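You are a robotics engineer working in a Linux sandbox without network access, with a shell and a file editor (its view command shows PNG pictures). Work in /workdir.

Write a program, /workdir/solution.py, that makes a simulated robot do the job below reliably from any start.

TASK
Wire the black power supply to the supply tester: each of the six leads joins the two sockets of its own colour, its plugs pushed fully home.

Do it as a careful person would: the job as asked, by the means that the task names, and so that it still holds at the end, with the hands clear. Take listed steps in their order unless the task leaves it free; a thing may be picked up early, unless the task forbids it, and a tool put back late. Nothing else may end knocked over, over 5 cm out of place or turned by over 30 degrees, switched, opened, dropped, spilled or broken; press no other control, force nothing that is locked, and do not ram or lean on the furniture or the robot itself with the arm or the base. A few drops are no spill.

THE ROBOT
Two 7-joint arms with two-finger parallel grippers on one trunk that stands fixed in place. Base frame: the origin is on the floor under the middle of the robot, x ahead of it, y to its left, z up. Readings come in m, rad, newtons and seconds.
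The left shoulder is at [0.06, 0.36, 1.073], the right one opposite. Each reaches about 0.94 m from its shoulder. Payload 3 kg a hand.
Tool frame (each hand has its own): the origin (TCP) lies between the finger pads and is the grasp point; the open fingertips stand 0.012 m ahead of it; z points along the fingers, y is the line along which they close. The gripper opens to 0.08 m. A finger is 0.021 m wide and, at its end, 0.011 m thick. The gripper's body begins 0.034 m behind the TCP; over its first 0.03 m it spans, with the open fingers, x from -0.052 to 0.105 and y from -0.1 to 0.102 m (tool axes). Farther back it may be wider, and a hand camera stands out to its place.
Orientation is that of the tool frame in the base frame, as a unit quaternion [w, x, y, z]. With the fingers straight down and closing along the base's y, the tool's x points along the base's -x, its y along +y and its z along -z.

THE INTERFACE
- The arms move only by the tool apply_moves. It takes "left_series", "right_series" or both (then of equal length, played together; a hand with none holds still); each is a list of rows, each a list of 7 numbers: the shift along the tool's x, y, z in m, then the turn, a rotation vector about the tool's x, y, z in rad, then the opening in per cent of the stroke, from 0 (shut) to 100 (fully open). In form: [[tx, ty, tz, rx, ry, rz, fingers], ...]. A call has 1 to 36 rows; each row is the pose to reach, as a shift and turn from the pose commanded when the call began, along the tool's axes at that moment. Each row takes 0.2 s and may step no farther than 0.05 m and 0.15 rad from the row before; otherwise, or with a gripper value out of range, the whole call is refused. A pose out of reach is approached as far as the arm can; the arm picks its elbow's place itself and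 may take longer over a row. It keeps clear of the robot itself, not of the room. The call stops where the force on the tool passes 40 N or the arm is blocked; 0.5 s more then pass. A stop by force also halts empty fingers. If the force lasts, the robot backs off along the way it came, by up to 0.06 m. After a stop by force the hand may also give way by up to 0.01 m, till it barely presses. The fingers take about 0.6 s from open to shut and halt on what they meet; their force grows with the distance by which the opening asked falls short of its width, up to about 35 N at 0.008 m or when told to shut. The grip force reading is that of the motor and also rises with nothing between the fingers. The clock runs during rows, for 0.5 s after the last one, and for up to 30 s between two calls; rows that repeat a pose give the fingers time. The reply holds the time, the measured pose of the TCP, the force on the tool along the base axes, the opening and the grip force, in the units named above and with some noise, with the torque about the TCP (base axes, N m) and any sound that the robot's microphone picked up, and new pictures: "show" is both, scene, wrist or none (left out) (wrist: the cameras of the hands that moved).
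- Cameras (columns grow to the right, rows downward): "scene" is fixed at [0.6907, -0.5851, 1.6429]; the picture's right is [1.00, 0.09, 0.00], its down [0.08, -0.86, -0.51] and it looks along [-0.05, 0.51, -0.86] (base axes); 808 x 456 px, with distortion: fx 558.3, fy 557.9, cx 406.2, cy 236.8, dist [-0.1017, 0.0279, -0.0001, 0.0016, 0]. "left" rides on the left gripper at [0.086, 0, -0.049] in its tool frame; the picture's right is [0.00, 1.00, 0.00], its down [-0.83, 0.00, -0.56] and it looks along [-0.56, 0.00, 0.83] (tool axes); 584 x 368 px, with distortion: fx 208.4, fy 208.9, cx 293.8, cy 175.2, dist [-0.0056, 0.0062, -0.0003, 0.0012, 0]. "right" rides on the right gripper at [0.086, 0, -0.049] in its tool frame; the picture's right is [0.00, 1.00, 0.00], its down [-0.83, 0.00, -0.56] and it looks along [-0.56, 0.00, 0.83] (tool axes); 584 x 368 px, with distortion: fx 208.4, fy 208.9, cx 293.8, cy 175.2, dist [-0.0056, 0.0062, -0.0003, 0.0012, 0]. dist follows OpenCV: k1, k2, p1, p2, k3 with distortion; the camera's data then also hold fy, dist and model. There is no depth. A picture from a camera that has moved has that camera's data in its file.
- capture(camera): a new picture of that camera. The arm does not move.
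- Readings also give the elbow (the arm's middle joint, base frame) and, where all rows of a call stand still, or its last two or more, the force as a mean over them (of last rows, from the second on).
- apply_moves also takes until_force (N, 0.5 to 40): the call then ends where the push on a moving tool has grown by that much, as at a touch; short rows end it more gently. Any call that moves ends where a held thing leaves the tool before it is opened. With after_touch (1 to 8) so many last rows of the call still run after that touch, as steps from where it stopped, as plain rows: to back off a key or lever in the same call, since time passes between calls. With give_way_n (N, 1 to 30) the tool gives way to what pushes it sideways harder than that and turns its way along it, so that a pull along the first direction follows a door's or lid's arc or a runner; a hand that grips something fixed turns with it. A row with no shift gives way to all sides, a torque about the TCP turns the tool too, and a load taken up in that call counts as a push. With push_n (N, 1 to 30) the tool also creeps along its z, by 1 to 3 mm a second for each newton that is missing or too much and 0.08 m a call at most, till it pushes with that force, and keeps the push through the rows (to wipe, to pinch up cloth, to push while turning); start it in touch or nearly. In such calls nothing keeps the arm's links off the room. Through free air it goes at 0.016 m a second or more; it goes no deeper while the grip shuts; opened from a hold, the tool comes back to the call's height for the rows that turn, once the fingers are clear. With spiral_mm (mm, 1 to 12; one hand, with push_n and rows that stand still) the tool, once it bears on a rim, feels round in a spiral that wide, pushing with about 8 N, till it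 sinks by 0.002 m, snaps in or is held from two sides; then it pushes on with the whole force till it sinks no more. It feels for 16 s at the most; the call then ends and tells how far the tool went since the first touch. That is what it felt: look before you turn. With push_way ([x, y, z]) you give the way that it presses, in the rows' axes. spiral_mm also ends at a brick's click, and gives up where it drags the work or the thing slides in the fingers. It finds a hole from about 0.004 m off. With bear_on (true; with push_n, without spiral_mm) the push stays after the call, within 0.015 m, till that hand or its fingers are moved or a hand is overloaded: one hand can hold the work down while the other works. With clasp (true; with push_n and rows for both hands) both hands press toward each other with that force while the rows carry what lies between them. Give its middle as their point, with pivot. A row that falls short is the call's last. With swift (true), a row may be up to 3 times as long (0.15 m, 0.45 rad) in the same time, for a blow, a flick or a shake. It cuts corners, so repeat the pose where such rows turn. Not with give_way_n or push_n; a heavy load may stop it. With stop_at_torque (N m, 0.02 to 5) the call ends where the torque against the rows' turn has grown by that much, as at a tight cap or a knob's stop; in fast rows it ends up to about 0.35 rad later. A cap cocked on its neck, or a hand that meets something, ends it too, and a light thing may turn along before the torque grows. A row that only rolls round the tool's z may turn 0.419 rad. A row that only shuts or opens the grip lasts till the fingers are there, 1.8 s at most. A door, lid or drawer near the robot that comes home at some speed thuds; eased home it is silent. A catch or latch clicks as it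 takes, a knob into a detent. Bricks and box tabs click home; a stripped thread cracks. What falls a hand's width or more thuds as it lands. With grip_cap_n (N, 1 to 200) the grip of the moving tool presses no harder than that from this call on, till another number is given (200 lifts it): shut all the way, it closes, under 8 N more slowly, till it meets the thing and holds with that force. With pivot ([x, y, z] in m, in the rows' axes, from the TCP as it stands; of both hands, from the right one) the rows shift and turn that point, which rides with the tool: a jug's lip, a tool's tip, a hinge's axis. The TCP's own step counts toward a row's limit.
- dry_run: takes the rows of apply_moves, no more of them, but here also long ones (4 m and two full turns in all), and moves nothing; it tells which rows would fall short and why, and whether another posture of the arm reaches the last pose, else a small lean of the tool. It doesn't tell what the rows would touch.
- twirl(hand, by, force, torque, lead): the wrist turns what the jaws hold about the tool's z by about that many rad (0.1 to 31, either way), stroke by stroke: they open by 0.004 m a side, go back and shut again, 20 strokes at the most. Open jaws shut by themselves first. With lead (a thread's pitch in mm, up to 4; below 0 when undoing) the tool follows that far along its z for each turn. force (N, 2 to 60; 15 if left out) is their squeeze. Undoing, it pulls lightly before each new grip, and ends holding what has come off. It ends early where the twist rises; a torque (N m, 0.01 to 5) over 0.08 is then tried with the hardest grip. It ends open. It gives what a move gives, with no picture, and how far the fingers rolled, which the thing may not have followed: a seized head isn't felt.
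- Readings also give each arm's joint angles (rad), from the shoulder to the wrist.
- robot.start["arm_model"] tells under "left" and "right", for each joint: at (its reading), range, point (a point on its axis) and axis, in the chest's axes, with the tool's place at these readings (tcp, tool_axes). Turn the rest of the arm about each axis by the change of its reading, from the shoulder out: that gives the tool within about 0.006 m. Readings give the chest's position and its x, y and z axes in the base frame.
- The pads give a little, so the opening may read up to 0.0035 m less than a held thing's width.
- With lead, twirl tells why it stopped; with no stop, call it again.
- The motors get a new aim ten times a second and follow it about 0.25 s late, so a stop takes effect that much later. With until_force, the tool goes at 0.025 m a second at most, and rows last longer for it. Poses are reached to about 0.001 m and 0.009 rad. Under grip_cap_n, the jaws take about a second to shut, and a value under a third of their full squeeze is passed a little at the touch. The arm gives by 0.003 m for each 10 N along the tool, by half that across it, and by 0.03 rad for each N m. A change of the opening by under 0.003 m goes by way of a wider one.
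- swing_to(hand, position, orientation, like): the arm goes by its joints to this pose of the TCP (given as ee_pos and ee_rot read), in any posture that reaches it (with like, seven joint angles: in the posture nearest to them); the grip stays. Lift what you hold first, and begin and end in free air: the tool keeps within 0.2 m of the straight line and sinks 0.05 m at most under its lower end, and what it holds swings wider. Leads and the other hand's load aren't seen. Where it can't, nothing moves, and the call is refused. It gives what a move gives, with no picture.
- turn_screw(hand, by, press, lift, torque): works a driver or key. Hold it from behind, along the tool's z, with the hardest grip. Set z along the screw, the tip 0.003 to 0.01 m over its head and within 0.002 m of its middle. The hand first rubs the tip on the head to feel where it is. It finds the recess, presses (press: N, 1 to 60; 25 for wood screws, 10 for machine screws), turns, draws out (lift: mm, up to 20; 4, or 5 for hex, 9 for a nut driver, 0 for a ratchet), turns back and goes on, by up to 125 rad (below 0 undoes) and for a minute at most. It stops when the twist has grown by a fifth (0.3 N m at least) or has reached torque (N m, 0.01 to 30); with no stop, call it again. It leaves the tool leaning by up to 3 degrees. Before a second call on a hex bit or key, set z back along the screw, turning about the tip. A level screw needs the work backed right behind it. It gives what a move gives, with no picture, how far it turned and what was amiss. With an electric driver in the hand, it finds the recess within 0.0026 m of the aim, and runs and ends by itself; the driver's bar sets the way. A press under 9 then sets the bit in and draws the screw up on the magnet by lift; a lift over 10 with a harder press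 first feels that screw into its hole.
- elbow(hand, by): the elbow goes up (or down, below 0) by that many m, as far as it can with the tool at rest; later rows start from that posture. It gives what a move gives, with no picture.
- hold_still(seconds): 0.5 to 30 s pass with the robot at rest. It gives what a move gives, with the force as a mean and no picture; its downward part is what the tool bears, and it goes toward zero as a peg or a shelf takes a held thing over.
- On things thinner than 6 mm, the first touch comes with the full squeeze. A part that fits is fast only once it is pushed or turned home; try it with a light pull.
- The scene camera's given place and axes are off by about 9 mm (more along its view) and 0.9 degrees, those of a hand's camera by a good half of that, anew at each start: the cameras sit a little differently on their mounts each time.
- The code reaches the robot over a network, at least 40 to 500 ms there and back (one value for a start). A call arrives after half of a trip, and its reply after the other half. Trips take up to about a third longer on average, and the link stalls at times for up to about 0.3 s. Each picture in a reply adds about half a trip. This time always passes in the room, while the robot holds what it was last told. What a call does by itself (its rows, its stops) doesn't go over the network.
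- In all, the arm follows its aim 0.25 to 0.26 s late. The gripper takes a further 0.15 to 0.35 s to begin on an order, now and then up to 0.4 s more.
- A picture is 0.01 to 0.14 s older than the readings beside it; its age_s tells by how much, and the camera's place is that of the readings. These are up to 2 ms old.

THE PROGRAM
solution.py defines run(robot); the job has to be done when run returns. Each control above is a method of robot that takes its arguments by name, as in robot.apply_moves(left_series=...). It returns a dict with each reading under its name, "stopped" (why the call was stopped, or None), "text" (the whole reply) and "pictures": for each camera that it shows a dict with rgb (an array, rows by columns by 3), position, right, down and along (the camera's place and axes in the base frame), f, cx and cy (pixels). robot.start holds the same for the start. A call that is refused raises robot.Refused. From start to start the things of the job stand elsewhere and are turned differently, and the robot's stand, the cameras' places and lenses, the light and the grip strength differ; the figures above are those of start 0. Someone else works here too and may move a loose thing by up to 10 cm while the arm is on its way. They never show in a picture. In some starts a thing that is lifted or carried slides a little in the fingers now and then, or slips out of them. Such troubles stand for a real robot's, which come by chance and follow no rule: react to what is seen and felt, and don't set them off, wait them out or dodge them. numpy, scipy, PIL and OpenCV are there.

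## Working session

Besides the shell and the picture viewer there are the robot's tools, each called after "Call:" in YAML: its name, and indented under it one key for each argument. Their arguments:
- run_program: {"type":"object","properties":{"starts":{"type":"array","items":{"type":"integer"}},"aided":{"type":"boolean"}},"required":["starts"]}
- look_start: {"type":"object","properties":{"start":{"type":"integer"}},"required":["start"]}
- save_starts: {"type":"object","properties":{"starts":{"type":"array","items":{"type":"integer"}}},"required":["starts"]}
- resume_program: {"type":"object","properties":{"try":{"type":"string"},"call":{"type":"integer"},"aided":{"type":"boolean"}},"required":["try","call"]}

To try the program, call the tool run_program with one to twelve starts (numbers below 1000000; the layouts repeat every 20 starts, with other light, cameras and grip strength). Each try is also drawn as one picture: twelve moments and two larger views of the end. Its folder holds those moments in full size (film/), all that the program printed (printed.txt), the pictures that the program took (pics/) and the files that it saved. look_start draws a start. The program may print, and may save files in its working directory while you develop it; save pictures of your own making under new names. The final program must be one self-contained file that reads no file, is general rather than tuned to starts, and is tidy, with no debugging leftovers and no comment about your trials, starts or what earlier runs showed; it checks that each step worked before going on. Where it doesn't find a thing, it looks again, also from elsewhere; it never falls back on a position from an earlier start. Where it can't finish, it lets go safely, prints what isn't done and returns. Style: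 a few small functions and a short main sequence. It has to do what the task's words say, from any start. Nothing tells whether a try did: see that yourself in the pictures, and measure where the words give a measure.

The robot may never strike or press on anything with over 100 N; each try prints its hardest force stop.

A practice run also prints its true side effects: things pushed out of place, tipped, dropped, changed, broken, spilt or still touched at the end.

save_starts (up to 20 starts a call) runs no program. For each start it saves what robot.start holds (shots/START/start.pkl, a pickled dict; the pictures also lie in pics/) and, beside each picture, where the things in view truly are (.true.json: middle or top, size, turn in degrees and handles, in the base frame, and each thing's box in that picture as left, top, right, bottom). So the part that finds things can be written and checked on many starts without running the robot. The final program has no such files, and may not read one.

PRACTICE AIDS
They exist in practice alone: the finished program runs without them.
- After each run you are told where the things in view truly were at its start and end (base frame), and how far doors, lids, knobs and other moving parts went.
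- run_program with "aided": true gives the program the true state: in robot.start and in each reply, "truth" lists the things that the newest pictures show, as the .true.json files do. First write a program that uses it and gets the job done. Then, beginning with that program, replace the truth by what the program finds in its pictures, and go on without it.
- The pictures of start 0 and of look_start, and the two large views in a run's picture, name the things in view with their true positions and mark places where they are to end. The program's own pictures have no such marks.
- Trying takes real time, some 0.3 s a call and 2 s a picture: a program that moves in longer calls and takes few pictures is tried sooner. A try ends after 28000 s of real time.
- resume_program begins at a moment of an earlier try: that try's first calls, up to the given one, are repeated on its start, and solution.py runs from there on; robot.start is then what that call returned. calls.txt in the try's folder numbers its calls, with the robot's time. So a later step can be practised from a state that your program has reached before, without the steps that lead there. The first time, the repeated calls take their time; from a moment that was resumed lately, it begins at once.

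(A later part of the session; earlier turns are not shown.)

```bash
cd /workdir; cat src/h_grasp.py src/i_steps.py dev/hook.py
```

```text
# ---------------------------------------------------------------- grasps

def grip_on(tilt):
    """The tool in the frame of the plug that it holds."""
    return shift(-0.0165, 0, 0.008) @ lean(tilt)


def sighting_pose(bench, socket):
    """Where the camera sees both a socket and the plug in the hand."""
    return raised(socket @ shift(-0.12) @ lean(32), bench.height + CARRY)


def carry_route(bench, end, plug, tilt):
    """The poses that the tool goes through from above a plug to its socket."""
    tool, socket = plug @ grip_on(tilt), bench.socket(end.device, end.colour)
    above = raised(tool, bench.height + CARRY)
    return [above, tool, above, sighting_pose(bench, socket), socket @ grip_on(tilt)]


def straddle(leeway, width, most):
    """The sideways shift and the opening that put each finger midway between a thing and its neighbour."""
    play = np.clip((leeway - width / 2 - FINGER_ROOM) / 2, 0.002, most)
    return shift(y=(play[0] - play[1]) / 2), width + play.sum()


def plug_grips(scene, end):
    """The ways (tilt, sideways shift, opening) to take a plug where it lies; a finger may land on a cable."""
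    if end.plug is None or scene.covered(end)[:9].any():
        return []
    half, grips = WIDTH[end.colour] / 2, []
    x, y, _ = seen_from(end.plug, scene.points).T
    wanted = scene.own(end.colour) & (np.abs(y) < half + 0.004) & (-0.07 < x) & (x < NOSE + 0.005)
    for tilt in (30, 35, 40):
        tool = end.plug @ grip_on(tilt)
        leeway = scene.leeway(tool, ~wanted)
        aside, opening = straddle(leeway, 2 * half, 0.006)
        room = leeway.min() > half + 0.005 and scene.leeway(tool, ~wanted & scene.solid).min() > half + FINGER_ROOM
        note("  grips", end.device, tilt, leeway - half, room, scene.crushes(tool, wanted), scene.bench.clearance(tool @ aside, opening))
        if room and scene.bench.clearance(tool @ aside, opening) > 0.002 and not scene.crushes(tool, wanted):
            grips.append((tilt, aside, opening))
    return grips


def pinch_on(bench, spot, tilt):
    """The tool with a spot of cable between its fingertips, as deep as the bench allows."""
    tool = spot @ lean(tilt) @ shift(0.0002 * tilt, 0, -0.004)
    return shift(z=max(0.0, -0.0015 - tip_height(bench, tool))) @ tool


def tip_height(bench, tool):
    return carry(tool, (-FINGER_HALF, 0, FINGER_TIP))[2] - bench.height


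def cable_holds(scene, end, k):
    """Ways to pinch a cable at its k-th point, as (cost, tool, opening), the most natural first."""
    bench, way = scene.bench, end.trail[k - 2] - end.trail[k + 2]
    wanted = scene.own(end.colour) & (cKDTree(end.trail[k - 3:k + 5]).query(scene.points, distance_upper_bound=0.007)[0] < 1)
    if np.linalg.norm(way[:2]) < 2.5 * STEP or wanted.sum() < 10:
        return
    for turn, tilt, flip in itertools.product((0, -25, 25), (12, 24, 0, 36), (0, 180)):
        tool = pinch_on(bench, level(end.trail[k], np.arctan2(way[1], way[0]) + np.radians(flip + turn)), tilt)
        askew, width = abs(heading_of(bench.local(tool))), CABLE[end.colour] + 0.0003 * abs(turn)
        leeway = scene.leeway(tool, ~wanted) if askew < 2.0 else np.zeros(2)
        aside, opening = straddle(leeway, width, 0.008)
        spare = leeway.min() - width / 2 - FINGER_ROOM
        aloft = (end.trail[k, 2] > bench.height + 0.006 and leeway.min() > width / 2 + 0.004
                 and scene.leeway(tool, ~wanted & scene.solid).min() > width / 2 + FINGER_ROOM)
        if (spare > 0.001 or aloft) and bench.clearance(tool @ aside, opening) > 0.003 and not scene.crushes(tool, wanted):
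            yield 0.0006 * abs(turn) + 0.01 * askew + 4 * max(0.0, 0.01 - spare), tool @ aside, opening


def chord(trail, k):
    """A level pose on a cable's k-th point that heads for its plug."""
    way = trail[1] - trail[k]
    return level(trail[k], np.arctan2(way[1], way[0]))


def tethers(bench, end, k):
    """Where a lead is held fast, and how far from there its k-th point can safely go."""
    return [(carry(socket, (-0.06, 0, 0)), LEAD - k * STEP - 0.085) for socket in bench.seated(end.colour)]


def strain(trail, k, hands, ways):
    """How much it goes against a cable's nature to end up with its k-th point at hands, the plug along ways."""
    if k <= SHORT:
        tail = trail[min(k + 14, len(trail) - 1)]
        slack = np.linalg.norm(hands - tail, axis=1)
        return np.maximum(0, np.linalg.norm(trail[k] - tail) - slack) + 0.06 * (1 - ((hands - tail) * ways).sum(1) / slack)
    drag = (trail[k] - hands)[:, :2] @ (1, 1j)
    before = np.angle(chord(trail, k)[:2, 0] @ (1, 1j) / drag)
    after = 2 * np.arctan(np.tan(before / 2) * np.exp(-np.abs(drag) / (0.6 * k * STEP)))
    error = np.abs(np.angle(ways[:, :2] @ (1, 1j) / drag * np.exp(-1j * after)))
    return k * STEP * error + np.abs(drag) * np.maximum(0, np.abs(before) - 1.7)


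def resting_places(scene, end, k, tried):
    """Free places on the mat to take a plug to by its cable's k-th point, as (cost, pose), the best first."""
    bench, half = scene.bench, WIDTH[end.colour] / 2
    moving = scene.own(end.colour) & (cKDTree(end.trail[:2 * k + 4]).query(scene.points)[0] < half + 0.005)
    room = cv2.distanceTransform(np.uint8(scene.relief(scene.points[~moving]) < 0), cv2.DIST_L2, 3) * scene.CELL - half
    x, y, turn = grid(np.arange(-0.24, -0.06, 0.012), np.arange(-0.3, 0.34, 0.012), np.radians(np.arange(-100, 101, 10))).T
    spots = carry(bench.frame, np.c_[x, y, 0 * x + THICK / 2])
    ways = np.c_[np.cos(turn), np.sin(turn), 0 * x] @ bench.frame[:3, :3].T
    hands, away = spots + (NOSE - k * STEP) * ways, np.linalg.norm(spots - end.trail[1], axis=1)
    margin = np.minimum(*(room[scene.cells(spots - back * ways)] for back in (0.005, 0.028))) - 0.08 * (k - 7) * STEP
    cost = 6 * np.maximum(0, 0.026 - margin) + 1.5 * np.maximum(0, 0.045 - margin) + 0.4 * away + 0.025 * turn ** 2
    cost += strain(end.trail, k, hands, ways)
    for other in tried:
        cost += 0.05 * (np.linalg.norm(spots - other[:3, 3], axis=1) < 0.03)
    inland = np.minimum(scene.inland[scene.cells(spots)] - half - 0.02, scene.inland[scene.cells(hands)] - 0.01)
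    cost += 2 * np.maximum(0, 0.04 - inland)
    usable = (away > 0.02) & (inland > 0.015)
    for anchor, tether in tethers(bench, end, k):
        usable &= np.linalg.norm(hands - anchor, axis=1) < tether - 0.01
    order = np.flatnonzero(usable)[np.argsort(cost[usable])][:300]
    places = ((cost[n], level(spots[n], heading_of(bench.frame) + turn[n])) for n in order)
    return (option for option in places if bench.clearance(option[1] @ grip_on(30), 2 * half + 0.014) > 0.012)


def haul_route(scene, end, k, tool, place):
    """Poses that take a plug to a place by its cable: lifted if held short, else dragged along the mat."""
    bench, spot, own = scene.bench, chord(end.trail, k), scene.own(end.colour)
    last = place @ shift(NOSE - k * STEP) @ between(spot, tool)
    last = shift(z=0.003 - tip_height(bench, last)) @ last
    drawn, lifts = shift(z=0.005) @ tool, (0.02, 0.04)
    if k <= SHORT:
        caught = np.flatnonzero((scene.covered(end) | (seen_from(bench.frame, end.trail)[:, 0] > -0.015))[:k])
        drawn = pose(-STEP * (caught.max(initial=-2) + 2) * spot[:3, 0]) @ drawn
        fence = cv2.dilate(scene.relief(scene.points[~own]), np.ones((9, 9)))
        fence = fence[scene.cells(np.linspace(carry(drawn, between(tool, pose(end.trail[2]))[:3, 3]), place[:3, 3], 40))].max()
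        lifts = [lift for lift in (0.02, 0.04, 0.06, 0.09) if lift > fence + 0.01]
    for lift in lifts:
        route = [drawn] + [shift(z=max(0.0, lift - tip_height(bench, point))) @ point for point in (drawn, last)]
        slack = all(np.linalg.norm(point[:3, 3] - anchor) < tether for anchor, tether in tethers(bench, end, k) for point in route)
        sweep = path(route[1], route[2], 0.02, 0.3) + [shift(z=0.01) @ last]
        if slack and all(bench.clearance(point, 0.016) > 0.004 and scene.leeway(point, ~own).min() > FINGER_THICK
                         and not scene.crushes(point, own) for point in sweep):
            return route + [last]


def haul_options(scene, end, both, tried):
    """Holds on a cable, each with a place for its plug, the most promising first; both: the twin is to come too."""
    options, cover = [], np.cumsum(scene.covered(end))
    for k in (k for k in (*range(7, SHORT + 1), *range(SHORT + 2, 42, 2)) if k + 2 < len(end.trail)):
        holds = sorted(itertools.islice(cable_holds(scene, end, k), 4), key=lambda hold: hold[0])
        toll = 0.002 * k + 0.06 * (k > SHORT) + 0.003 * cover[k] * (k <= SHORT) + 0.15 * both * (abs(k * STEP - LEAD / 2) > 0.045)
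        toll += 0.08 * sum(np.linalg.norm(end.trail[k] - other[:3, 3]) < 0.012 for other in tried)
        places = list(itertools.islice(resting_places(scene, end, k, tried), 0, 60, 4)) if holds else []
        options += [(toll + hold[0] + cost, k, *hold[1:], place) for hold in holds for cost, place in places]
    return sorted(options, key=lambda option: option[0])


# ---------------------------------------------------------------- steps

def survey(crew, middle):
    """Look at the bench from all round a spot on it, and bring what is known up to date."""
    bench = crew.bench
    for y, size in sorted(grid(np.arange(-0.1, 0.21, 0.05), (1, 0.7)), key=lambda tour: abs(tour[0] - middle) - 0.2 * tour[1]):
        poses = [bench.frame @ shift(x, y + size * side, 0.2) @ lean(30) for x, side in TOUR]
        arm = crew.approach(poses)
        if arm:
            break
    else:
        raise Setback("no arm can look over the bench")
    views = [arm.look(goal) for goal in poses]
    note("SURVEY", middle, y, size, arm.side)
    for view in views[2:4]:
        bench.find_tray(view)
    for device in DEVICES:
        bench.track(views[1], device)
    bench.check_seated(views)
    return Scene(bench, views)


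def pinch(arm, tool, opening, tolerance):
    """Lower the fingers to within a tolerance of a grasp and shut them; returns the width."""
    arm.opening = opening
    over = shift(z=0.022) @ tool
    arm.go(raised(over, arm.aim[2, 3]), rest=1)
    arm.go(over, until_force=5)
    arm.settle(over)
    goal = shift(z=-0.022) @ arm.aim
    free = arm.move(goal, stride=0.003, until_force=7)
    short = arm.pose[2, 3] - tool[2, 3]
    note("pinch", opening, free, vector_of(between(tool, arm.pose))[:3], arm.pose[2, 3], arm.reading("ft_force"))
    if short > tolerance:
        raise Setback("the fingers came down on something")
    if not free:
        arm.go(shift(z=max(0.0, short - 0.002)) @ goal)
    return arm.grip(0)


def release(arm, margin, *way_out):
    arm.grip(float(arm.reading("width")) + 2 * margin)
    arm.move(*way_out)
    arm.opening = 0.08


def lay_down(arm, bench, tool):
    """Lower what the fingers hold to a pose of the tool, as far as it goes freely, and let go."""
    if not arm.move(tool, until_force=4):
        arm.move(shift(z=tool[2, 3] - arm.aim[2, 3]) @ arm.aim, until_force=4)
    release(arm, 0.005, raised(arm.aim, bench.height + SAFE))


def haul_plans(crew, scene, end, both, tried):
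    """The hauls that an arm can do, and after which an arm can carry the plug to its socket."""
    options = haul_options(scene, end, both, tried)[:400]
    for first in range(0, len(options), 40):
        batch = options[first:first + 40]
        reached = np.reshape(crew.reachable([point for option in batch for point in (option[2], option[4] @ grip_on(30))]), (-1, 2))
        for cost, k, tool, opening, place in itertools.compress(batch, reached.all(1)):
            route = haul_route(scene, end, k, tool, place)
            if route and crew.plan(carry_route(crew.bench, end, place, 30)):
                note("  plan", cost, k)
                yield k, tool, opening, place, route


def haul(crew, scene, end, both, tried):
    """Move a plug that cannot be picked up where it lies, by its cable; tells whether there was a way."""
    bench = crew.bench
    for k, tool, opening, place, route in itertools.islice(haul_plans(crew, scene, end, both, tried), 25):
        arm = crew.approach([raised(tool, bench.height + CARRY), tool] + route)
        if arm:
            break
    else:
        return False
    note("HAUL", end.colour, end.device, both, k, vector_of(bench.local(tool @ lean(0)))[[0, 1, 2, 5]].round(3), "to", vector_of(bench.local(place))[[0, 1, 5]].round(3), "pull", distance(tool, route[0]), "lift", tip_height(bench, route[2]))
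    tried += [pose(end.trail[k]), shift(z=0.006) @ place]
    view = arm.look()
    if sample(np.uint8(grown(view.mask(end.colour), 4)), view.project(end.trail[k - 1:k + 2])).sum() < 2:
        raise Setback(f"the {end.colour} cable is no longer where it was")
    width = pinch(arm, tool, opening, 0.007)
    note("  width", width)
    if not 0.001 < width < 0.0075:
        release(arm, 0.005, raised(arm.aim, bench.height + SAFE))
        raise Setback(f"the fingers missed the {end.colour} cable")
    free = arm.move(*route[:-1], until_force=4)
    note("  hauled", free, arm.reading("ft_force"), arm.reading("width"))
    lay_down(arm, bench, route[-1] if free else shift(z=route[-1][2, 3] - arm.aim[2, 3]) @ arm.aim)
    return True


def pick(crew, end, grips):
    """Take hold of a plug, if it lies free; returns the arm and the plug's pose in its hand."""
    bench, colour = crew.bench, end.colour
    for tilt, aside, opening in grips:
        arm = crew.approach(carry_route(bench, end, end.plug, tilt))
        if arm:
            break
    else:
        return None
    note("PICK", colour, end.device, vector_of(bench.local(end.plug))[[0, 1, 5]], tilt, opening)
    plug = min(bench.loose_plugs(arm.look(), colour), key=lambda other: distance(other, end.plug), default=None)
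    if plug is None or distance(plug, end.plug) > 0.007 or abs(heading_of(between(end.plug, plug))) > 0.25:
        raise Setback(f"the {colour} plug is not where it was")
    width = pinch(arm, plug @ grip_on(tilt) @ aside, opening, 0.008)
    note("  width", width, WIDTH[colour])
    if not -0.003 < width - WIDTH[colour] < 0.0005:
        release(arm, 0.003, raised(arm.aim, bench.height + SAFE))
        raise Setback(f"the fingers closed to {width:.4f} m on the {colour} plug")
    held = between(arm.pose, plug)
    return arm, shift(held[0, 3], 0, held[2, 3]) @ np.linalg.inv(lean(tilt))


def check_hold(view, colour, held, tolerance):
    """The plug's pose in the hand; the picture overrules the grasp where they differ by over the tolerance."""
    if abs(view.width - WIDTH[colour]) > 0.004:
        raise Setback(f"the {colour} plug slipped out of the fingers")
    plug, share = fit_plug(view, colour, view.tool @ held, (0.003, 0.001, 0.003, 0.01, 0.08, 0.02), reaches=(12, 6, 3, 2))
    change = vector_of(between(view.tool @ held, plug))
    note("hold", share, (change[:3] * 1000).round(1), np.degrees(change[3:]).round(1), truth_error(colour, view.tool @ held))
    if share < 0.5:
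        raise Setback(f"the {colour} plug sits askew in the fingers")
    slide = change[:3] * (1, 0, 1) + (0, 0, 0.0015)
    return held @ pose(slide) if np.linalg.norm(slide) > tolerance else held


def push(arm, socket, force, **search):
    """Push along a socket's axis; tells whether the latch snapped."""
    arm.move(arm.aim, rest=3, push_n=force, push_way=(socket[:3, 0] @ arm.aim[:3, :3]).tolist(), **search)
    return "snap" in str(arm.reply.get("heard"))


def push_home(arm, socket, held, search, force):
    """Set the plug before its socket, feel for the opening and push; tells whether it latched."""
    ready = socket @ shift(-NOSE - 0.004) @ np.linalg.inv(held)
    over = pose(-0.004 * socket[:3, 0]) @ ready
    arm.go(raised(over, arm.aim[2, 3]), over, until_force=6)
    arm.go(ready)
    arm.settle(ready)
    note("ready", vector_of(between(socket, arm.pose @ held)), arm.reading("ft_force"))
    latched = push(arm, socket, force, spiral_mm=search)
    note("pushed", latched, vector_of(between(socket, arm.pose @ held)), arm.reading("ft_force"))
    if not latched and between(socket, arm.pose @ held)[0, 3] > -NOSE / 2:
        arm.move(pose(0.011 * socket[:3, 0]) @ arm.aim, rest=1)
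        latched = "snap" in str(arm.reply.get("heard"))
        note("pushed", latched, vector_of(between(socket, arm.pose @ held)), arm.reading("ft_force"), "again")
        arm.move(pose(-0.002 * socket[:3, 0]) @ arm.pose)
    return latched


def plug_in(arm, bench, end, held):
    """Carry a held plug to its socket, push it home and let go."""
    colour, device = end.colour, end.device
    for tolerance, search in ((0.004, 4), (0.002, 6)):
        sighting = sighting_pose(bench, bench.socket(device, colour))
        view = arm.look(raised(arm.aim, bench.height + CARRY), sighting, until_force=5)
        note("sight", arm.reading("ft_force"), arm.reading("width"))
        held = check_hold(view, colour, held, tolerance)
        if not bench.track(view, device):
            raise Setback(f"the {device}'s sockets cannot be made out")
        socket = bench.socket(device, colour)
        if push_home(arm, socket, held, search, 24 if colour == "white" else 18):
            bench.panels[device] = bench.panels[device] @ shift(between(socket, arm.pose @ held)[0, 3])
            bench.filled.add((device, colour))
            return release(arm, 0.003, raised(pose(-0.008 * socket[:3, 0]) @ arm.aim, bench.height + SAFE))
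        arm.go(pose(-0.025 * socket[:3, 0]) @ arm.aim, stride=0.013)
    raise Setback(f"the {colour} plug does not latch in the {device}")


def put_back(arm, bench, end, held):
    """Return a plug to where it was picked up."""
    if arm.reading("width") < WIDTH[end.colour] - 0.004:
        return release(arm, 0.005, raised(arm.aim, bench.height + SAFE))
    tool = shift(z=0.001) @ end.plug @ np.linalg.inv(held)
    arm.move(*(raised(point, bench.height + CARRY) for point in (arm.aim, tool)), until_force=6)
    lay_down(arm, bench, tool)


def connect(crew, end, grips, tried):
    """Pick up a plug and plug it in; tells whether an arm could reach it."""
    tried.append(end.plug)
    grasp = pick(crew, end, grips)
    if grasp:
        try:
            plug_in(grasp[0], crew.bench, end, grasp[1])
        except Setback:
            put_back(grasp[0], crew.bench, end, grasp[1])
            raise
    return bool(grasp)


def spread(bench, end):
    """By how much plugging in this end opens the lead's loop; closing it would shove the other end about."""
    gain = between(chord(end.trail, min(20, len(end.trail) - 1)), bench.socket(end.device, end.colour))[1, 3]
    return gain if end.device == "supply" else -gain


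def advance(crew, scene, colour, tried):
    """Plug in one end of a lead, or else bring one to where it can be picked up."""
    ends = sorted(scene.ends(colour), key=lambda end: -spread(crew.bench, end))
    note("ENDS", colour, [(end.device, end.plug is not None, seen_from(crew.bench.frame, end.trail[0])[:2].round(3).tolist(), "".join(".#"[int(c)] for c in scene.covered(end)[:32])) for end in ends])
    grips = [plug_grips(scene, end) for end in ends]
    buried = [end for end, ways in zip(ends, grips) if not ways and scene.covered(end)[:24].any()]
    if len(ends) == 2 and any(haul(crew, scene, end, len(buried) == 2, tried) for end in buried):
        return
    for end, ways in zip(ends, grips):
        tries = sum(distance(end.plug, other) < 0.005 for other in tried) if ways else 2
        if tries < 2 and connect(crew, end, ways[tries:] + ways[:tries], tried):
            return
    if not any(haul(crew, scene, end, False, tried) for end in ends):
        raise Setback(f"the {colour} lead offers no hold")


def next_lead(bench, attempts):
    """The lead to work on: the supply's lower row first, and within a row another one after many attempts."""
    open_leads = [colour for colour in COLOURS if bench.missing(colour) and attempts[colour] < 24]
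    return min(open_leads, key=lambda colour: (DEVICES["supply"]["sockets"][colour][1], attempts[colour] // 8), default=None)


def wire(crew):
    """Look, act and look again until every plug is home or has had its share of attempts."""
    bench, attempts, tried = crew.bench, collections.Counter(), collections.defaultdict(list)
    middle, setbacks = 0.25, 0
    while setbacks < 16:
        try:
            scene = survey(crew, 0.6 * middle + 0.08 * np.sin(2 * setbacks))
            colour = next_lead(bench, attempts)
            if colour is None:
                return
            attempts[colour] += 1
            middle = scene.whereabouts(colour)
            advance(crew, scene, colour, tried[colour])
            middle, setbacks = scene.whereabouts(next_lead(bench, attempts) or colour), 0
        except Setback as setback:
            note("SETBACK", setback)
            print(f"Trying again: {setback}.")
            setbacks += 1
            crew.withdraw()


def run(robot):
    try:
        crew = Crew(robot)
    except Setback as setback:
        return print(f"Nothing is wired: {setback}.")
    wire(crew)
    crew.withdraw()
    note("DONE", len(crew.bench.filled), [(colour, crew.bench.missing(colour)) for colour in COLOURS if crew.bench.missing(colour)])
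    for colour in COLOURS:
        for device in crew.bench.missing(colour):
            print(f"Not done: the {colour} lead is not plugged into the {device}.")

# ================================================================ DEV HOOKS
import pickle as _pickle, time as _time, traceback as _tb
LOG = []
LIMIT_T, LIMIT_S = 1700, 8
NOW = {}
_View_init = View.__init__
def _init(self, picture, mount=np.zeros(6), tool=None, width=0.08):
    _View_init(self, picture, mount, tool, width)
    self.index = len(LOG)
    LOG.append(dict(pic=picture, mount=mount, tool=tool, width=width, truth=NOW.get('truth'), tag='>'.join(f.name for f in _tb.extract_stack()[-5:-1]), time=NOW.get('time'), call=NOW.get('n')))
View.__init__ = _init
np.set_printoptions(suppress=True, linewidth=200)
NOTES = []
print = lambda *a: None
def note(*a):
    NOTES.append(' '.join(map(str, ['[%s %.0f v%d]' % (NOW.get('n'), NOW.get('time', 0), len(LOG) - 1), *[np.round(x, 4) if isinstance(x, (np.ndarray, float, np.floating)) else x for x in a]])))
def truth_error(colour, plug):
    T = [t for t in NOW.get('truth') or [] if t['name'] == colour + ' plug']
    if not T: return ''
    t = min(T, key=lambda t: np.linalg.norm(t['centre'] - plug[:3, 3]))
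    e = vector_of(between(level(t['centre'], np.radians(t['yaw'] + 90)) @ shift(0.0125), plug))
    return 'err %s %.0f tilt %s' % ((e[:3] * 1000).round(1), np.degrees(e[5]), t['tilt'])
class Spy:
    def __init__(self, robot):
        self.r, self.start, self.Refused = robot, robot.start, robot.Refused
        NOW.update(n=0, time=robot.start['time'], truth=robot.start.get('truth'))
    def __getattr__(self, name):
        def call(**kw):
            r = getattr(self.r, name)(**kw)
            NOW['n'] += 1
            if NOW['time'] > LIMIT_T or sum('SETBACK' in l for l in NOTES) > LIMIT_S: raise RuntimeError('dev limit')
            NOW['time'] = r.get('time', NOW['time'])
            if r.get('truth'): NOW['truth'] = r['truth']
            if name != 'dry_run' and (r.get('stopped') or r.get('heard')):
                note('  ', name, r.get('heard'), str(r.get('stopped'))[:110], [l[:80] for l in r['text'].split('\n') if 'first touch' in l])
            return r
        return call
SCENES = []
_Scene_init = Scene.__init__
def _sinit(self, bench, views):
    _Scene_init(self, bench, views)
    SCENES.append(dict(views=[v.index for v in views], panels=dict(bench.panels), filled=set(bench.filled), tray=list(bench.tray)))
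    note('SCENE', len(SCENES) - 1, len(self.points))
Scene.__init__ = _sinit
_run = run
def run(robot):
    t = _time.process_time()
    try:
        _run(Spy(robot))
    except Exception:
        note('CRASH', _tb.format_exc()[-600:] if 'dev limit' not in _tb.format_exc() else 'limit')
    finally:
        note('cpu', _time.process_time() - t)
        for e in LOG:
            e['pic'] = dict(e['pic'], rgb=cv2.imencode('.png', e['pic']['rgb'])[1])
        _pickle.dump(LOG, open('log.pkl', 'wb'))
        _pickle.dump(SCENES, open('scenes.pkl', 'wb'))
        open('notes.txt', 'w').write('\n'.join(NOTES) + '\n')
```

```bash
cd /workdir; for s in 0 1 2 3; do echo "=== $s"; dev/s 011_start$s 115; done
```

```text
=== 0

s0 v12] PICK white tester [-.066 .271 -.174] 30 .052 OK [ .006 .003 .
s1 v24] PICK white supply [-.106 .273 .779] 30 .057 OK [ .012 -.001 .000
s2 v31] HAUL blue supply False 24 [-.251 .177 .014 -.315] to [-.204 .096 1.222] pull .005 lift .02
s3 v37] HAUL blue tester False 12 [-.165 -.012 .014 .782] to [-.072 .18 .175] pull .005 lift .06
s4 v43] HAUL blue tester False 16 [-.195 .099 .011 -.29 ] to [-.168 .108 -.524] pull .005 lift .02
s5 v49] HAUL blue tester False 9 [-.22 .137 .011 -.637] to [-.144 .072 -.175] pull .056 lift .04
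s6 v55] HAUL blue tester False 10 [-.212 .088 .012 -.33 ] to [-.108 .06 .175] pull .056 lift .04
s7 v61] PICK blue supply [-.143 .206 .542] 30 .024 OK [-.001 -.000 .000
s8 v68] PICK blue tester [-.119 .033 -1.048] 30 .028 OK [-. .001 .000
s9 v75] HAUL green supply False 10 [-.115 -.193 .011 -.279] to [-.096 -.192 -.873] pull .005 lift .02
s10 v81] HAUL green supply False 36 [-.239 -.084 .011 -1.006] to [-.12 -.228 -1.571] pull .005 lift .02
s11 v87] HAUL green supply False 8 [-.127 -.104 .013 -1.5 ] to [-.156 -.216 -1.047] pull .005 lift .02
s11 v88] SETBACK the fingers came down on something
s12 v93] HAUL green supply False 11 [-.126 -.083 .014 -1.489] to [-.192 -.228 -1.222] pull .005 lift .02
s12 v94] SETBACK the fingers came down on something
s13 v99] HAUL green supply False 20 [-.13 -.008 .011 -1.542] to [-.108 -.228 -1.396] pull .005 lift .02
s14 v105] HAUL green supply False 22 [-.136 -.062 .012 -1.479] to [-.084 -.18 -.698] pull .005 lift .02
s15 v111] HAUL green supply False 20 [-.172 -.071 .013 1.857] to [-.084 -.18 -.698] pull .005 lift .02
s16 v117] HAUL green supply False 14 [-.171 -.122 .014 1.955] to [-.18 -.192 -.524] pull .005 lift .02
s16 v118] SETBACK the fingers came down on something
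s17 v123] HAUL green supply False 26 [-.252 -.074 .016 -.798] to [-.192 -.228 -1.222] pull .005 lift .02
s18 v129] HAUL green supply False 16 [-.225 -.113 .015 -.921] to [-.228 -.24 -1.222] pull .005 lift .02
s19 v135] HAUL green supply False 14 [-.269 -.141 .014 1.851] to [-.156 -.216 -1.047] pull .005 lift .02
s20 v141] HAUL green supply False 14 [-.179 -.116 .014 1.291] to [-.24 -.192 -1.222] pull .005 lift .02
s21 v147] PICK green supply [-.188 -.180 -.785] 30 .028 OK [-.001 .000 .000
s22 v154] PICK green tester [-.262 -.003 -1.944] 30 .024
s22 v156] CRASH limit
s22 v156] cpu 212.779
=== 1

s0 v12] PICK white tester [-.057 .262 -.069] 30 .056 OK [-.000 .000 .000
s1 v19] PICK white supply [-.084 .279 .666] 30 .057 OK [ .004 .002 .000
s2 v31] PICK blue supply [-.104 .104 .072] 30 .020 OK [-.000 -.000 .000
s3 v38] PICK blue tester [-.096 .068 -.790] 30 .028 OK [-.003 -.000 .000
s4 v45] HAUL green supply False 18 [-.139 -.206 .011 -.051] to [-.108 -.18 -.698] pull .005 lift .02
s5 v51] HAUL green supply False 7 [-.147 -.149 .013 -.423] to [-.192 -.216 -.698] pull .005 lift .02
s5 v52] SETBACK the fingers missed the green cable
s6 v57] PICK green supply [-.099 -.152 -.229] 30 .022 OK [-.001 -.000 .000
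s7 v64] PICK green tester [-.140 -.124 -1.118] 30 .024 OK [-.001 -.001 .000
s8 v71] PICK yellow tester [-.057 -.110 -.103] 35 .028 OK [-.002 -.000 .000
s9 v78] SETBACK the yellow lead offers no hold
s10 v83] HAUL yellow supply False 28 [-.189 .081 .012 .042] to [-.12 -.132 -1.047] pull .005 lift .02
s11 v89] HAUL yellow supply False 10 [-.108 -.021 .012 -.947] to [-.084 -.132 -.524] pull .005 lift .06
s11 v90] SETBACK the fingers came down on something
s12 v95] HAUL yellow supply False 12 [-.118 -.01 .013 -.968] to [-.072 -.168 -.524] pull .005 lift .06
s13 v101] PICK yellow supply [-.104 -.178 -1.183] 30 .032 OK [-.003 -.000 .000
s14 v108] HAUL purple supply True 26 [-.244 -.002 .012 .473] to [-.18 -.024 1.222] pull .005 lift .02
s15 v114] PICK purple tester [-.096 -.051 .952] 30 .035 OK [-. -.001 .000
s16 v121] HAUL purple supply False 7 [-.157 -.012 .014 1.096] to [-.204 .024 .698] pull .016 lift .02
s17 v127] PICK purple supply [-.228 .042 1.584] 30 .035 OK [-.000 -.000 .000
s18 v134] HAUL red tester False 16 [-.221 .133 .014 .37 ] to [-.228 .06 1.222] pull .005 lift .02
s19 v140] HAUL red supply False 11 [-.219 .136 .011 .667] to [-.216 .3 .873] pull .080 lift .02
s20 v146] PICK red tester [-.179 .029 -.222] 30 .035 OK [-.000 -.000 .000
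s21 v153] HAUL red supply False 7 [-.223 .209 .014 1.452] to [-.24 .276 1.047] pull .005 lift .02
s21 v154] SETBACK the fingers came down on something
s22 v159] PICK red supply [-.220 .249 1.746] 30 .031 OK [-.000 -.000 .000
s23 v166] DONE 12 []
s23 v166] cpu 166.118
=== 2

s0 v12] PICK white tester [-.079 .254 .070] 30 .056 OK [-.001 .000 .001
s1 v24] PICK white supply [-.083 .270 .662] 30 .057 OK [ .018 -.002 -.000
s2 v31] PICK blue supply [-.097 .085 -.155] 30 .026 OK [-. -.001 .000
s3 v38] PICK blue tester [-.098 .047 -.924] 30 .028 OK [-.001 -.000 .001
s4 v45] HAUL green supply False 26 [-.194 -.142 .014 -.082] to [-.096 -.204 -.873] pull .005 lift .02
s5 v51] PICK green supply [-.058 -.161 -.490] 30 .026 OK [-.002 -.000 -.000
s6 v58] HAUL green tester False 10 [-.139 -.06 .017 1.679] to [-.132 -.168 -1.047] pull .005 lift .02
s7 v64] PICK green tester [-.152 -.131 -1.454] 30 .028 OK [-.003 -.000 .000
s8 v71] HAUL yellow supply False 11 [-.165 -.066 .011 -.196] to [-.12 -.18 -.698] pull .005 lift .02
s9 v77] HAUL yellow supply False 11 [-.178 -.122 .011 -.666] to [-.084 -.132 -.349] pull .005 lift .02
s9 v78] SETBACK the fingers missed the yellow cable
s10 v83] HAUL yellow supply False 9 [-.163 -.13 .011 -.684] to [-.108 -.108 -.175] pull .005 lift .02
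s11 v89] PICK yellow supply [-.107 -.104 -.184] 30 .032 OK [-.001 -.000 -.000
s12 v96] PICK yellow tester [-.185 -.037 -1.675] 30 .032 OK [-.003 -.000 .000
s13 v103] HAUL purple supply True 26 [-.227 .044 .014 .014] to [-.192 -.048 1.222] pull .005 lift .02
s14 v109] PICK purple tester [-.108 -.074 .944] 30 .035 OK [-.000 -.000 .000
s15 v116] HAUL purple supply False 7 [-.162 -.034 .014 .98 ] to [-.216 .012 1.047] pull .024 lift .02
s16 v122] PICK purple supply [-.237 .017 1.687] 30 .035 OK [-.001 -.000 -.001
s17 v129] HAUL red tester True 26 [-.304 .161 .014 -.455] to [-.24 .084 1.396] pull .005 lift .02
s18 v135] PICK red tester [-.179 .103 1.111] 30 .031
s18 v137] SETBACK the red plug sits askew in the fingers
s19 v142] PICK red tester [-.191 .053 .970] 30 .031 OK [ .000 -.000 .000
s20 v149] HAUL red supply False 14 [-.188 .015 .012 -1.728] to [-.216 -.012 1.047] pull .005 lift .02
s21 v155] PICK red supply [-.297 .001 2.092] 30 .035 OK [-.000 .000 -.001
s22 v162] DONE 12 []
s22 v162] cpu 167.234
=== 3

s0 v12] PICK white tester [-.091 .251 -.249 ] 30 .056 OK [ .013 .003 -.000
s1 v19] PICK white supply [-.096 .272 .814] 30 .057 OK [-.000 .000 .000
s2 v30] HAUL blue supply False 7 [-.088 .097 .014 -.08 ] to [-.072 .216 .175] pull .005 lift .06
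s2 v31] SETBACK the fingers came down on something
s3 v36] HAUL blue supply False 7 [-.088 .095 .014 -.123] to [-.108 .216 .349] pull .005 lift .06
s3 v37] SETBACK the fingers came down on something
s4 v42] HAUL blue supply False 30 [-.262 .054 .011 1.348] to [-.168 .048 1.396] pull .005 lift .02
s5 v48] PICK blue supply [-.171 .038 1.174] 30 .028 OK [-.000 -.000 -.001
s6 v55] PICK blue tester [-.080 .009 -.744] 30 .024 OK [. .000 .000
s7 v62] PICK green supply [-.050 -.127 .136 ] 40 .026 OK [-.001 .000 -.000
s8 v69] PICK green tester [-.109 -.098 -1.179 ] 35 .025 OK [-.002 .000 -.001
s9 v76] HAUL yellow supply False 8 [-.028 -.205 .011 .263] to [-.072 -.12 .698] pull .064 lift .02
s9 v77] SETBACK stop row 2 (right hand): the force on the tool changed by as much as was asked; the commanded pose 
s10 v82] HAUL yellow supply False 11 [-.055 -.21 .011 .275] to [-.072 -.156 .175] pull .056 lift .02
s11 v88] HAUL yellow supply False 14 [-.12 -.167 .014 .108] to [-.108 -.156 -.349] pull .005 lift .02
s12 v94] PICK yellow supply [-.104 -.153 -.300] 30 .032 OK [-.001 .000 .000
s13 v101] PICK yellow tester [-.170 -.069 -1.433] 30 .028
s13 v102] SETBACK stop row 3 (left hand): the held thing left the tool; the commanded pose is now the measured one
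s14 v107] PICK yellow tester [-.163 -.061 -1.661] 30 .024 OK [-.000 -.000 -.000
s15 v114] HAUL purple supply True 26 [-.279 -.021 .012 .273] to [-.204 -.06 1.396] pull .005 lift .02
s15 v115] hauled False [-.4 .6 .5] .003
s16 v120] HAUL purple supply True 12 [-.169 -.016 .011 . ] to [-.084 -.12 -.349] pull .072 lift .02
s16 v121] hauled False [-2.6 -.8 5.1] .003
s17 v126] HAUL purple supply False 12 [-.169 -.017 .011 -.021] to [-.12 -.132 -.349] pull .072 lift .02
s17 v127] hauled False [-.6 -.6 -.5] .004
s18 v132] HAUL purple supply False 16 [-.178 -.017 .014 -.059] to [-.192 -.12 1.222] pull .005 lift .02
s19 v138] HAUL purple tester False 8 [-.182 -.173 .012 1.204] to [-.096 -.156 .524] pull .005 lift .02
s20 v144] PICK purple tester [-.103 -.148 .827] 30 .035 OK [ .006 -.001 .000
s21 v151] HAUL purple supply False 7 [-.172 -.041 .014 1.137] to [-.216 . .873] pull .016 lift .02
s22 v157] PICK purple supply [-.242 .02 1.740] 30 .035 OK [-.001 .000 .000
s23 v164] HAUL red tester True 26 [-.31 .086 .014 -.245] to [-.24 .048 1.571] pull .005 lift .02
s24 v170] PICK red tester [-.194 .045 1.317 ] 30 .031
s24 v171] SETBACK the fingers closed to .025 m on the red plug
s25 v176] PICK red tester [-.194 .045 1.304] 35 .031
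s25 v177] SETBACK the fingers closed to .025 m on the red plug
s26 v182] HAUL red tester False 7 [-.204 -.002 .014 -1.729] to [-.072 -.168 -.175] pull .005 lift .02
s27 v188] PICK red supply [-.201 .053 1.336] 30 .031 OK [-.000 .001 -.000
s28 v195] PICK red tester [-.152 -.021 -1.006] 30 .031 OK [ .001 .000 -.000
s29 v202] DONE 12 []
s29 v202] cpu 208.294
```

```bash
cd /workdir; for s in 4 5 7 13; do echo "=== $s"; dev/s 011_start$s 105 | sed 's/ pull .005//; s/ False / /'; done
```

```text
=== 4

s0 v12] PICK white tester [-.056 .244 -.128] 30 .056 OK [ .006 .001 .000
s1 v19] PICK white supply [-.081 .269 .685] 30 .057 OK [ .006 .003 .000
s2 v29] HAUL blue supply 7 [-.08 .073 .015 .032] to [-.072 .228 .349] lift .06
s3 v35] PICK blue supply [-.071 .227 .426] 30 .028 OK [-.001 .000 .000
s4 v42] HAUL blue tester 7 [-.072 .06 .015 -.595] to [-.084 .036 -.349] lift .02
s5 v48] PICK blue tester [-.096 .021 -.859] 30 .028 OK [-.001 .000 .000
s6 v55] HAUL green supply True 9 [-.088 -.226 .011 .37 ] to [-.072 -.12 .698] pull .032 lift .04
s7 v61] HAUL green tester 28 [-.236 -.241 .014 -.188] to [-.192 -.228 -1.222] lift .02
s8 v67] HAUL green supply True 26 [-.22 -.019 .014 -.795] to [-.204 .024 -1.222] lift .02
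s9 v73] HAUL green supply 18 [-.258 .155 .012 1.724] to [-.156 .06 -.698] lift .02
s10 v79] HAUL green tester 7 [-.241 .034 .016 -.892] to [-.228 -.096 -.873] lift .04
s11 v85] HAUL green supply 7 [-.201 .05 .018 -.038] to [-.072 -.156 -.524] lift .04
s12 v91] PICK green supply [-.072 -.154 -.523] 30 .024
s12 v92] SETBACK stop row 3 (right hand): the held thing left the tool; the commanded pose is now the mea
s13 v97] HAUL green supply 7 [-.103 -.132 .021 -.177] to [-.192 -.264 -.873] lift .04
s14 v103] HAUL green supply True 26 [-.296 -.125 .012 -.915] to [-.24 -.048 -1.571] lift .02
s15 v109] HAUL green supply True 12 [-.254 .044 .011 1.316] to [-.096 -.024 -.698] lift .04
s16 v115] HAUL green supply 7 [-.144 .025 .013 1.258] to [-.084 .012 -.524] lift .02
s17 v121] HAUL green supply 10 [-.145 .047 .021 -1.017] to [-.144 -.168 -.873] lift .04
s18 v127] PICK green supply [-.132 -.149 -.428] 30 .028 OK [-.001 .000 -.001
s19 v134] HAUL green tester 7 [-.224 .024 .012 -1.385] to [-.204 -.144 -.873] lift .02
s20 v140] HAUL green tester 7 [-.22 -.049 .014 1.737] to [-.168 -.144 -.524] lift .04
s21 v146] HAUL green tester 24 [-.209 .062 .012 -1.281] to [-.144 -.12 -1.222] lift .02
s22 v152] HAUL green tester 10 [-.197 -.054 .014 1.659] to [-.192 -.108 -.698] lift .02
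s23 v158] PICK green tester [-.211 -.110 -1.186] 35 .028 OK [-.000 .000 -.000
s24 v165] HAUL yellow supply 38 [-.215 .098 .014 -1.653] to [-.204 -.048 -1.396] lift .02
s25 v171] HAUL yellow supply 7 [-.166 .079 .014 -1.394] to [-.216 -.012 -.873] pull .032 lift .04
s25 v172] hauled [1.2 .5 3.9] .003
s26 v177] HAUL yellow supply 8 [-.164 .091 .017 -1.389] to [-.192 -.084 -1.047] pull .016 lift .04
s26 v178] hauled [ .7 1. -.4] .003
s27 v183] HAUL yellow supply 7 [-.166 .083 .014 -1.251] to [-.168 -.108 -1.047] pull .016 lift .04
s27 v184] CRASH limit
s27 v184] cpu 246.538
=== 5

s0 v12] PICK white tester [-.051 .248 -.147] 30 .056 OK [-.000 . .000
s1 v19] PICK white supply [-.072 .268 .605] 30 .057 OK [ .000 -.000 .000
s2 v29] PICK blue supply [-.055 .093 .177] 40 .022 OK [-.001 -.000 .000
s3 v36] HAUL blue tester 7 [-.085 .081 .014 -.624] to [-.096 .048 -.524] lift .02
s4 v42] PICK blue tester [-.101 .040 -.863 ] 30 .028 OK [-.000 -.000 -.000
s5 v49] HAUL green supply 7 [-.144 -.197 .011 .173] to [-.12 -.192 -.698] lift .02
s6 v55] HAUL green supply 14 [-.191 -.158 .014 -.163] to [-.168 -.168 -.175] lift .02
s7 v61] PICK green supply [-.162 -.156 -.118 ] 30 .024 OK [-.000 -.001 .000
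s8 v68] PICK green tester [-.194 -.124 -1.592] 35 .024 OK [ .000 -.001 -.000
s9 v75] PICK yellow supply [-.077 -.097 -.429] 30 .026 OK [-.001 -.000 .000
s10 v82] HAUL yellow tester 7 [-.129 .02 .012 -1.148] to [-.156 -.06 -.873] pull .032 lift .04
s10 v83] hauled [2.1 . 2.4] .003
s11 v88] HAUL yellow tester 8 [-.134 .03 .011 -1.148] to [-.12 -.06 -.698] pull .056 lift .04
s11 v89] hauled [1.6 .7 2.1] .003
s12 v94] HAUL yellow tester 8 [-.135 .034 .012 -1.121] to [-.18 -.036 -.873] pull .048 lift .04
s12 v95] hauled [ 1.5 -.5 2.7] .003
s13 v100] HAUL yellow tester 14 [-.157 .077 .011 -1.12 ] to [-.204 . -1.047] lift .04
s13 v101] SETBACK the fingers came down on something
s14 v106] HAUL yellow tester 9 [-.138 .04 .014 -1.11 ] to [-.216 -.036 -1.222] pull .056 lift .04
s14 v107] SETBACK the fingers missed the yellow cable
s15 v112] HAUL yellow tester 20 [-.176 .119 .014 -1.07 ] to [-.228 .024 -1.396] lift .02
s15 v113] hauled [1. 1.7 .8] .003
s16 v118] HAUL yellow tester 20 [-.194 .136 .014 -1.081] to [-.24 -.012 -1.571] lift .02
s16 v119] hauled [1.6 1.8 .6] .003
s17 v124] HAUL purple tester True 7 [-.104 .019 .016 -.728] to [-.096 -.108 -.698] lift .06
s18 v130] HAUL purple supply 32 [-.203 .091 .012 1.43 ] to [-.156 -.072 1.222] lift .02
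s19 v136] PICK purple tester [-.108 -.122 .692] 30 .035 OK [ .003 -.001 .000
s20 v143] PICK purple supply [-.176 .026 1.176] 30 .031 OK [-.000 -.001 .000
s21 v150] HAUL red supply True 32 [-.322 .199 .012 1.74 ] to [-.24 .012 1.571] lift .02
s22 v156] HAUL red tester 12 [-.197 -.086 .012 1.184] to [-.228 .084 1.222] pull .056 lift .04
s23 v162] HAUL red tester 10 [-.258 -.007 .013 -1.622] to [-.204 .012 .698] lift .02
s24 v168] PICK red tester [-.183 .017 .646] 30 .035 OK [-.000 -.000 .000
s25 v175] PICK red supply [-.243 .120 1.698 ] 30 .032 OK [ .001 .000 -.000
s25 v177] CRASH limit
s25 v177] cpu 206.496
=== 7

s0 v12] PICK white tester [-.096 .274 .127] 30 .056 OK [ .003 .001 .000
s1 v19] PICK white supply [-.102 .287 .856] 30 .057 OK [-.000 -.000 .000
s2 v30] HAUL blue supply 12 [-.124 .101 .012 -.077] to [-.18 -.108 -.873] lift .02
s3 v36] PICK blue supply [-.135 -.034 -.196] 30 .024 OK [-.000 .000 .
s4 v43] PICK blue tester [-.156 .096 -1.211] 30 .028 OK [-.001 .000 .001
s5 v50] HAUL green supply 8 [-.129 -.162 .011 .029] to [-.108 .024 .349] lift .04
s6 v56] PICK green supply [-.109 .034 .689] 30 .028 OK [-.002 .000 .000
s7 v63] PICK green tester [-.149 -.091 -1.134] 30 .024 OK [-.001 .000 -.001
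s8 v70] HAUL yellow supply 22 [-.079 -.106 .014 -.505] to [-.084 -.132 . ] lift .02
s9 v76] PICK yellow supply [-.079 -.135 .049] 30 .032
s9 v78] pushed [-.009 .007 -.007 OK [-.000 .000 .003
s10 v84] PICK yellow tester [-.150 -.025 -1.192] 30 .028 OK [-.002 .000 .000
s11 v91] HAUL purple supply 10 [-.169 -.002 .011 .265] to [-.108 -.108 -.349] pull .056 lift .02
s11 v92] SETBACK the fingers missed the purple cable
s12 v97] HAUL purple supply True 11 [-.184 .027 .011 .139] to [-.132 -.084 -.349] pull .072 lift .02
s12 v98] hauled [.3 .1 .9] .004
s13 v103] HAUL purple supply 8 [-.153 .001 .011 .246] to [-.084 -.132 -.349] pull .056 lift .02
s13 v104] hauled [-2.3 -1.4 3.8] .003
s14 v109] HAUL purple supply True 11 [-.184 .026 .011 .137] to [-.144 -.12 -.524] pull .072 lift .02
s15 v115] HAUL purple supply 10 [-.203 -.081 .011 -.485] to [-.18 -.204 -.698] lift .02
s16 v121] HAUL purple supply 12 [-.243 -.143 .011 -.762] to [-.144 -.156 -.524] lift .02
s17 v127] PICK purple supply [-.148 -.159 -.566] 30 .035
s17 v128] SETBACK the purple plug is not where it was
s18 v133] PICK purple supply [-.148 -.158 -.608] 35 .035
s18 v134] SETBACK the purple plug is not where it was
s19 v139] HAUL red tester True 8 [-.195 .119 .014 .471] to [-.192 -.012 -.524] pull .032 lift .04
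s20 v145] HAUL red tester True 26 [-.317 .057 .015 -.806] to [-.228 .12 1.396] lift .02
s21 v151] HAUL red supply 7 [-.184 .129 .011 1.029] to [-.228 .288 .873] pull .056 lift .04
s22 v157] HAUL red tester 7 [-.223 .057 .014 -.02 ] to [-.168 -.036 -.349] pull .016 lift .04
s23 v163] PICK red tester [-.166 -.030 -.321] 30 .035 OK [ .000 .001 .000
s24 v170] HAUL red supply 8 [-.222 .172 .014 -1.453] to [-.192 .3 .873] lift .02
s25 v176] HAUL red supply 16 [-.207 .142 .011 1.139] to [-.228 .108 1.222] lift .02
s26 v182] HAUL red supply 18 [-.309 -.058 .023 -.219] to [-.24 .012 -1.571] lift .02
s26 v183] hauled [ 2.1 -.6 -.5] .003
s26 v183] apply_moves pop None []
s26 v188] GONE tester red
s27 v188] PICK purple tester [-.195 -.216 -.531] 30 .035
s27 v190] SETBACK the purple plug sits askew in the fingers
s27 v190] CRASH limit
s27 v190] cpu 225.269
=== 13

s0 v12] PICK white supply [-.133 .329 .307] 30 .055 OK [ .009 -.000 .
s1 v19] HAUL white tester 8 [-.077 .242 .014 -.284] to [-.084 .264 -.175] lift .02
s2 v25] PICK white tester [-.063 .207 -.775] 30 .053 OK [ .010 .003 -.000
s3 v32] HAUL blue supply 12 [-.142 .114 .011 .147] to [-.072 .24 .175] pull .064 lift .06
s3 v33] hauled [-.1 -2.8 3.1] .003
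s4 v38] HAUL blue supply 9 [-.116 .115 .012 .19 ] to [-.108 .228 -. ] pull .064 lift .06
s4 v39] SETBACK the fingers missed the blue cable
s5 v44] HAUL blue supply 11 [-.127 .107 .012 .148] to [-.072 .24 .349] pull .056 lift .04
s6 v50] PICK blue tester [-.080 .079 -.363] 30 .027 OK [-.001 -.000 .000
s7 v57] PICK blue supply [-.072 .234 .718 ] 30 .028 OK [ .005 -.003 .000
s8 v64] HAUL green supply 16 [-.119 -.214 .011 -.144] to [-.096 -.192 -.873] lift .02
s9 v70] HAUL green supply 7 [-.126 -.156 .012 -.57 ] to [-.18 -.228 -1.047] lift .02
s10 v76] PICK green tester [-.178 -.227 -1.109] 30 .028 OK [ .001 -.000 .000
s11 v83] PICK green supply [-.108 -.184 -.759] 30 .028
s11 v85] pushed [-.004 -.001 .001
s11 v85] SETBACK stop row 1 (left hand): the force on the tool changed by as much as was asked; the comma
s12 v90] HAUL green supply 9 [-.074 .186 .03 .415] to [-.108 .252 .524] lift .09
s12 v91] hauled [ .8 -3.5 -5. ] .003
s13 v96] HAUL green supply 9 [-.079 .181 .042 .669] to [-.096 -.228 -1.222] lift .06
s14 v102] HAUL green supply 8 [-.099 -.169 .029 -.926] to [-.144 -.24 -1.571] lift .02
s15 v108] SETBACK the green lead offers no hold
s16 v113] SETBACK the green lead offers no hold
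s17 v118] SETBACK the green lead offers no hold
s18 v123] SETBACK the green lead offers no hold
s19 v128] SETBACK the green lead offers no hold
s20 v133] SETBACK the green lead offers no hold
s21 v138] SETBACK the green lead offers no hold
s21 v138] CRASH limit
s21 v138] cpu 122.394
```

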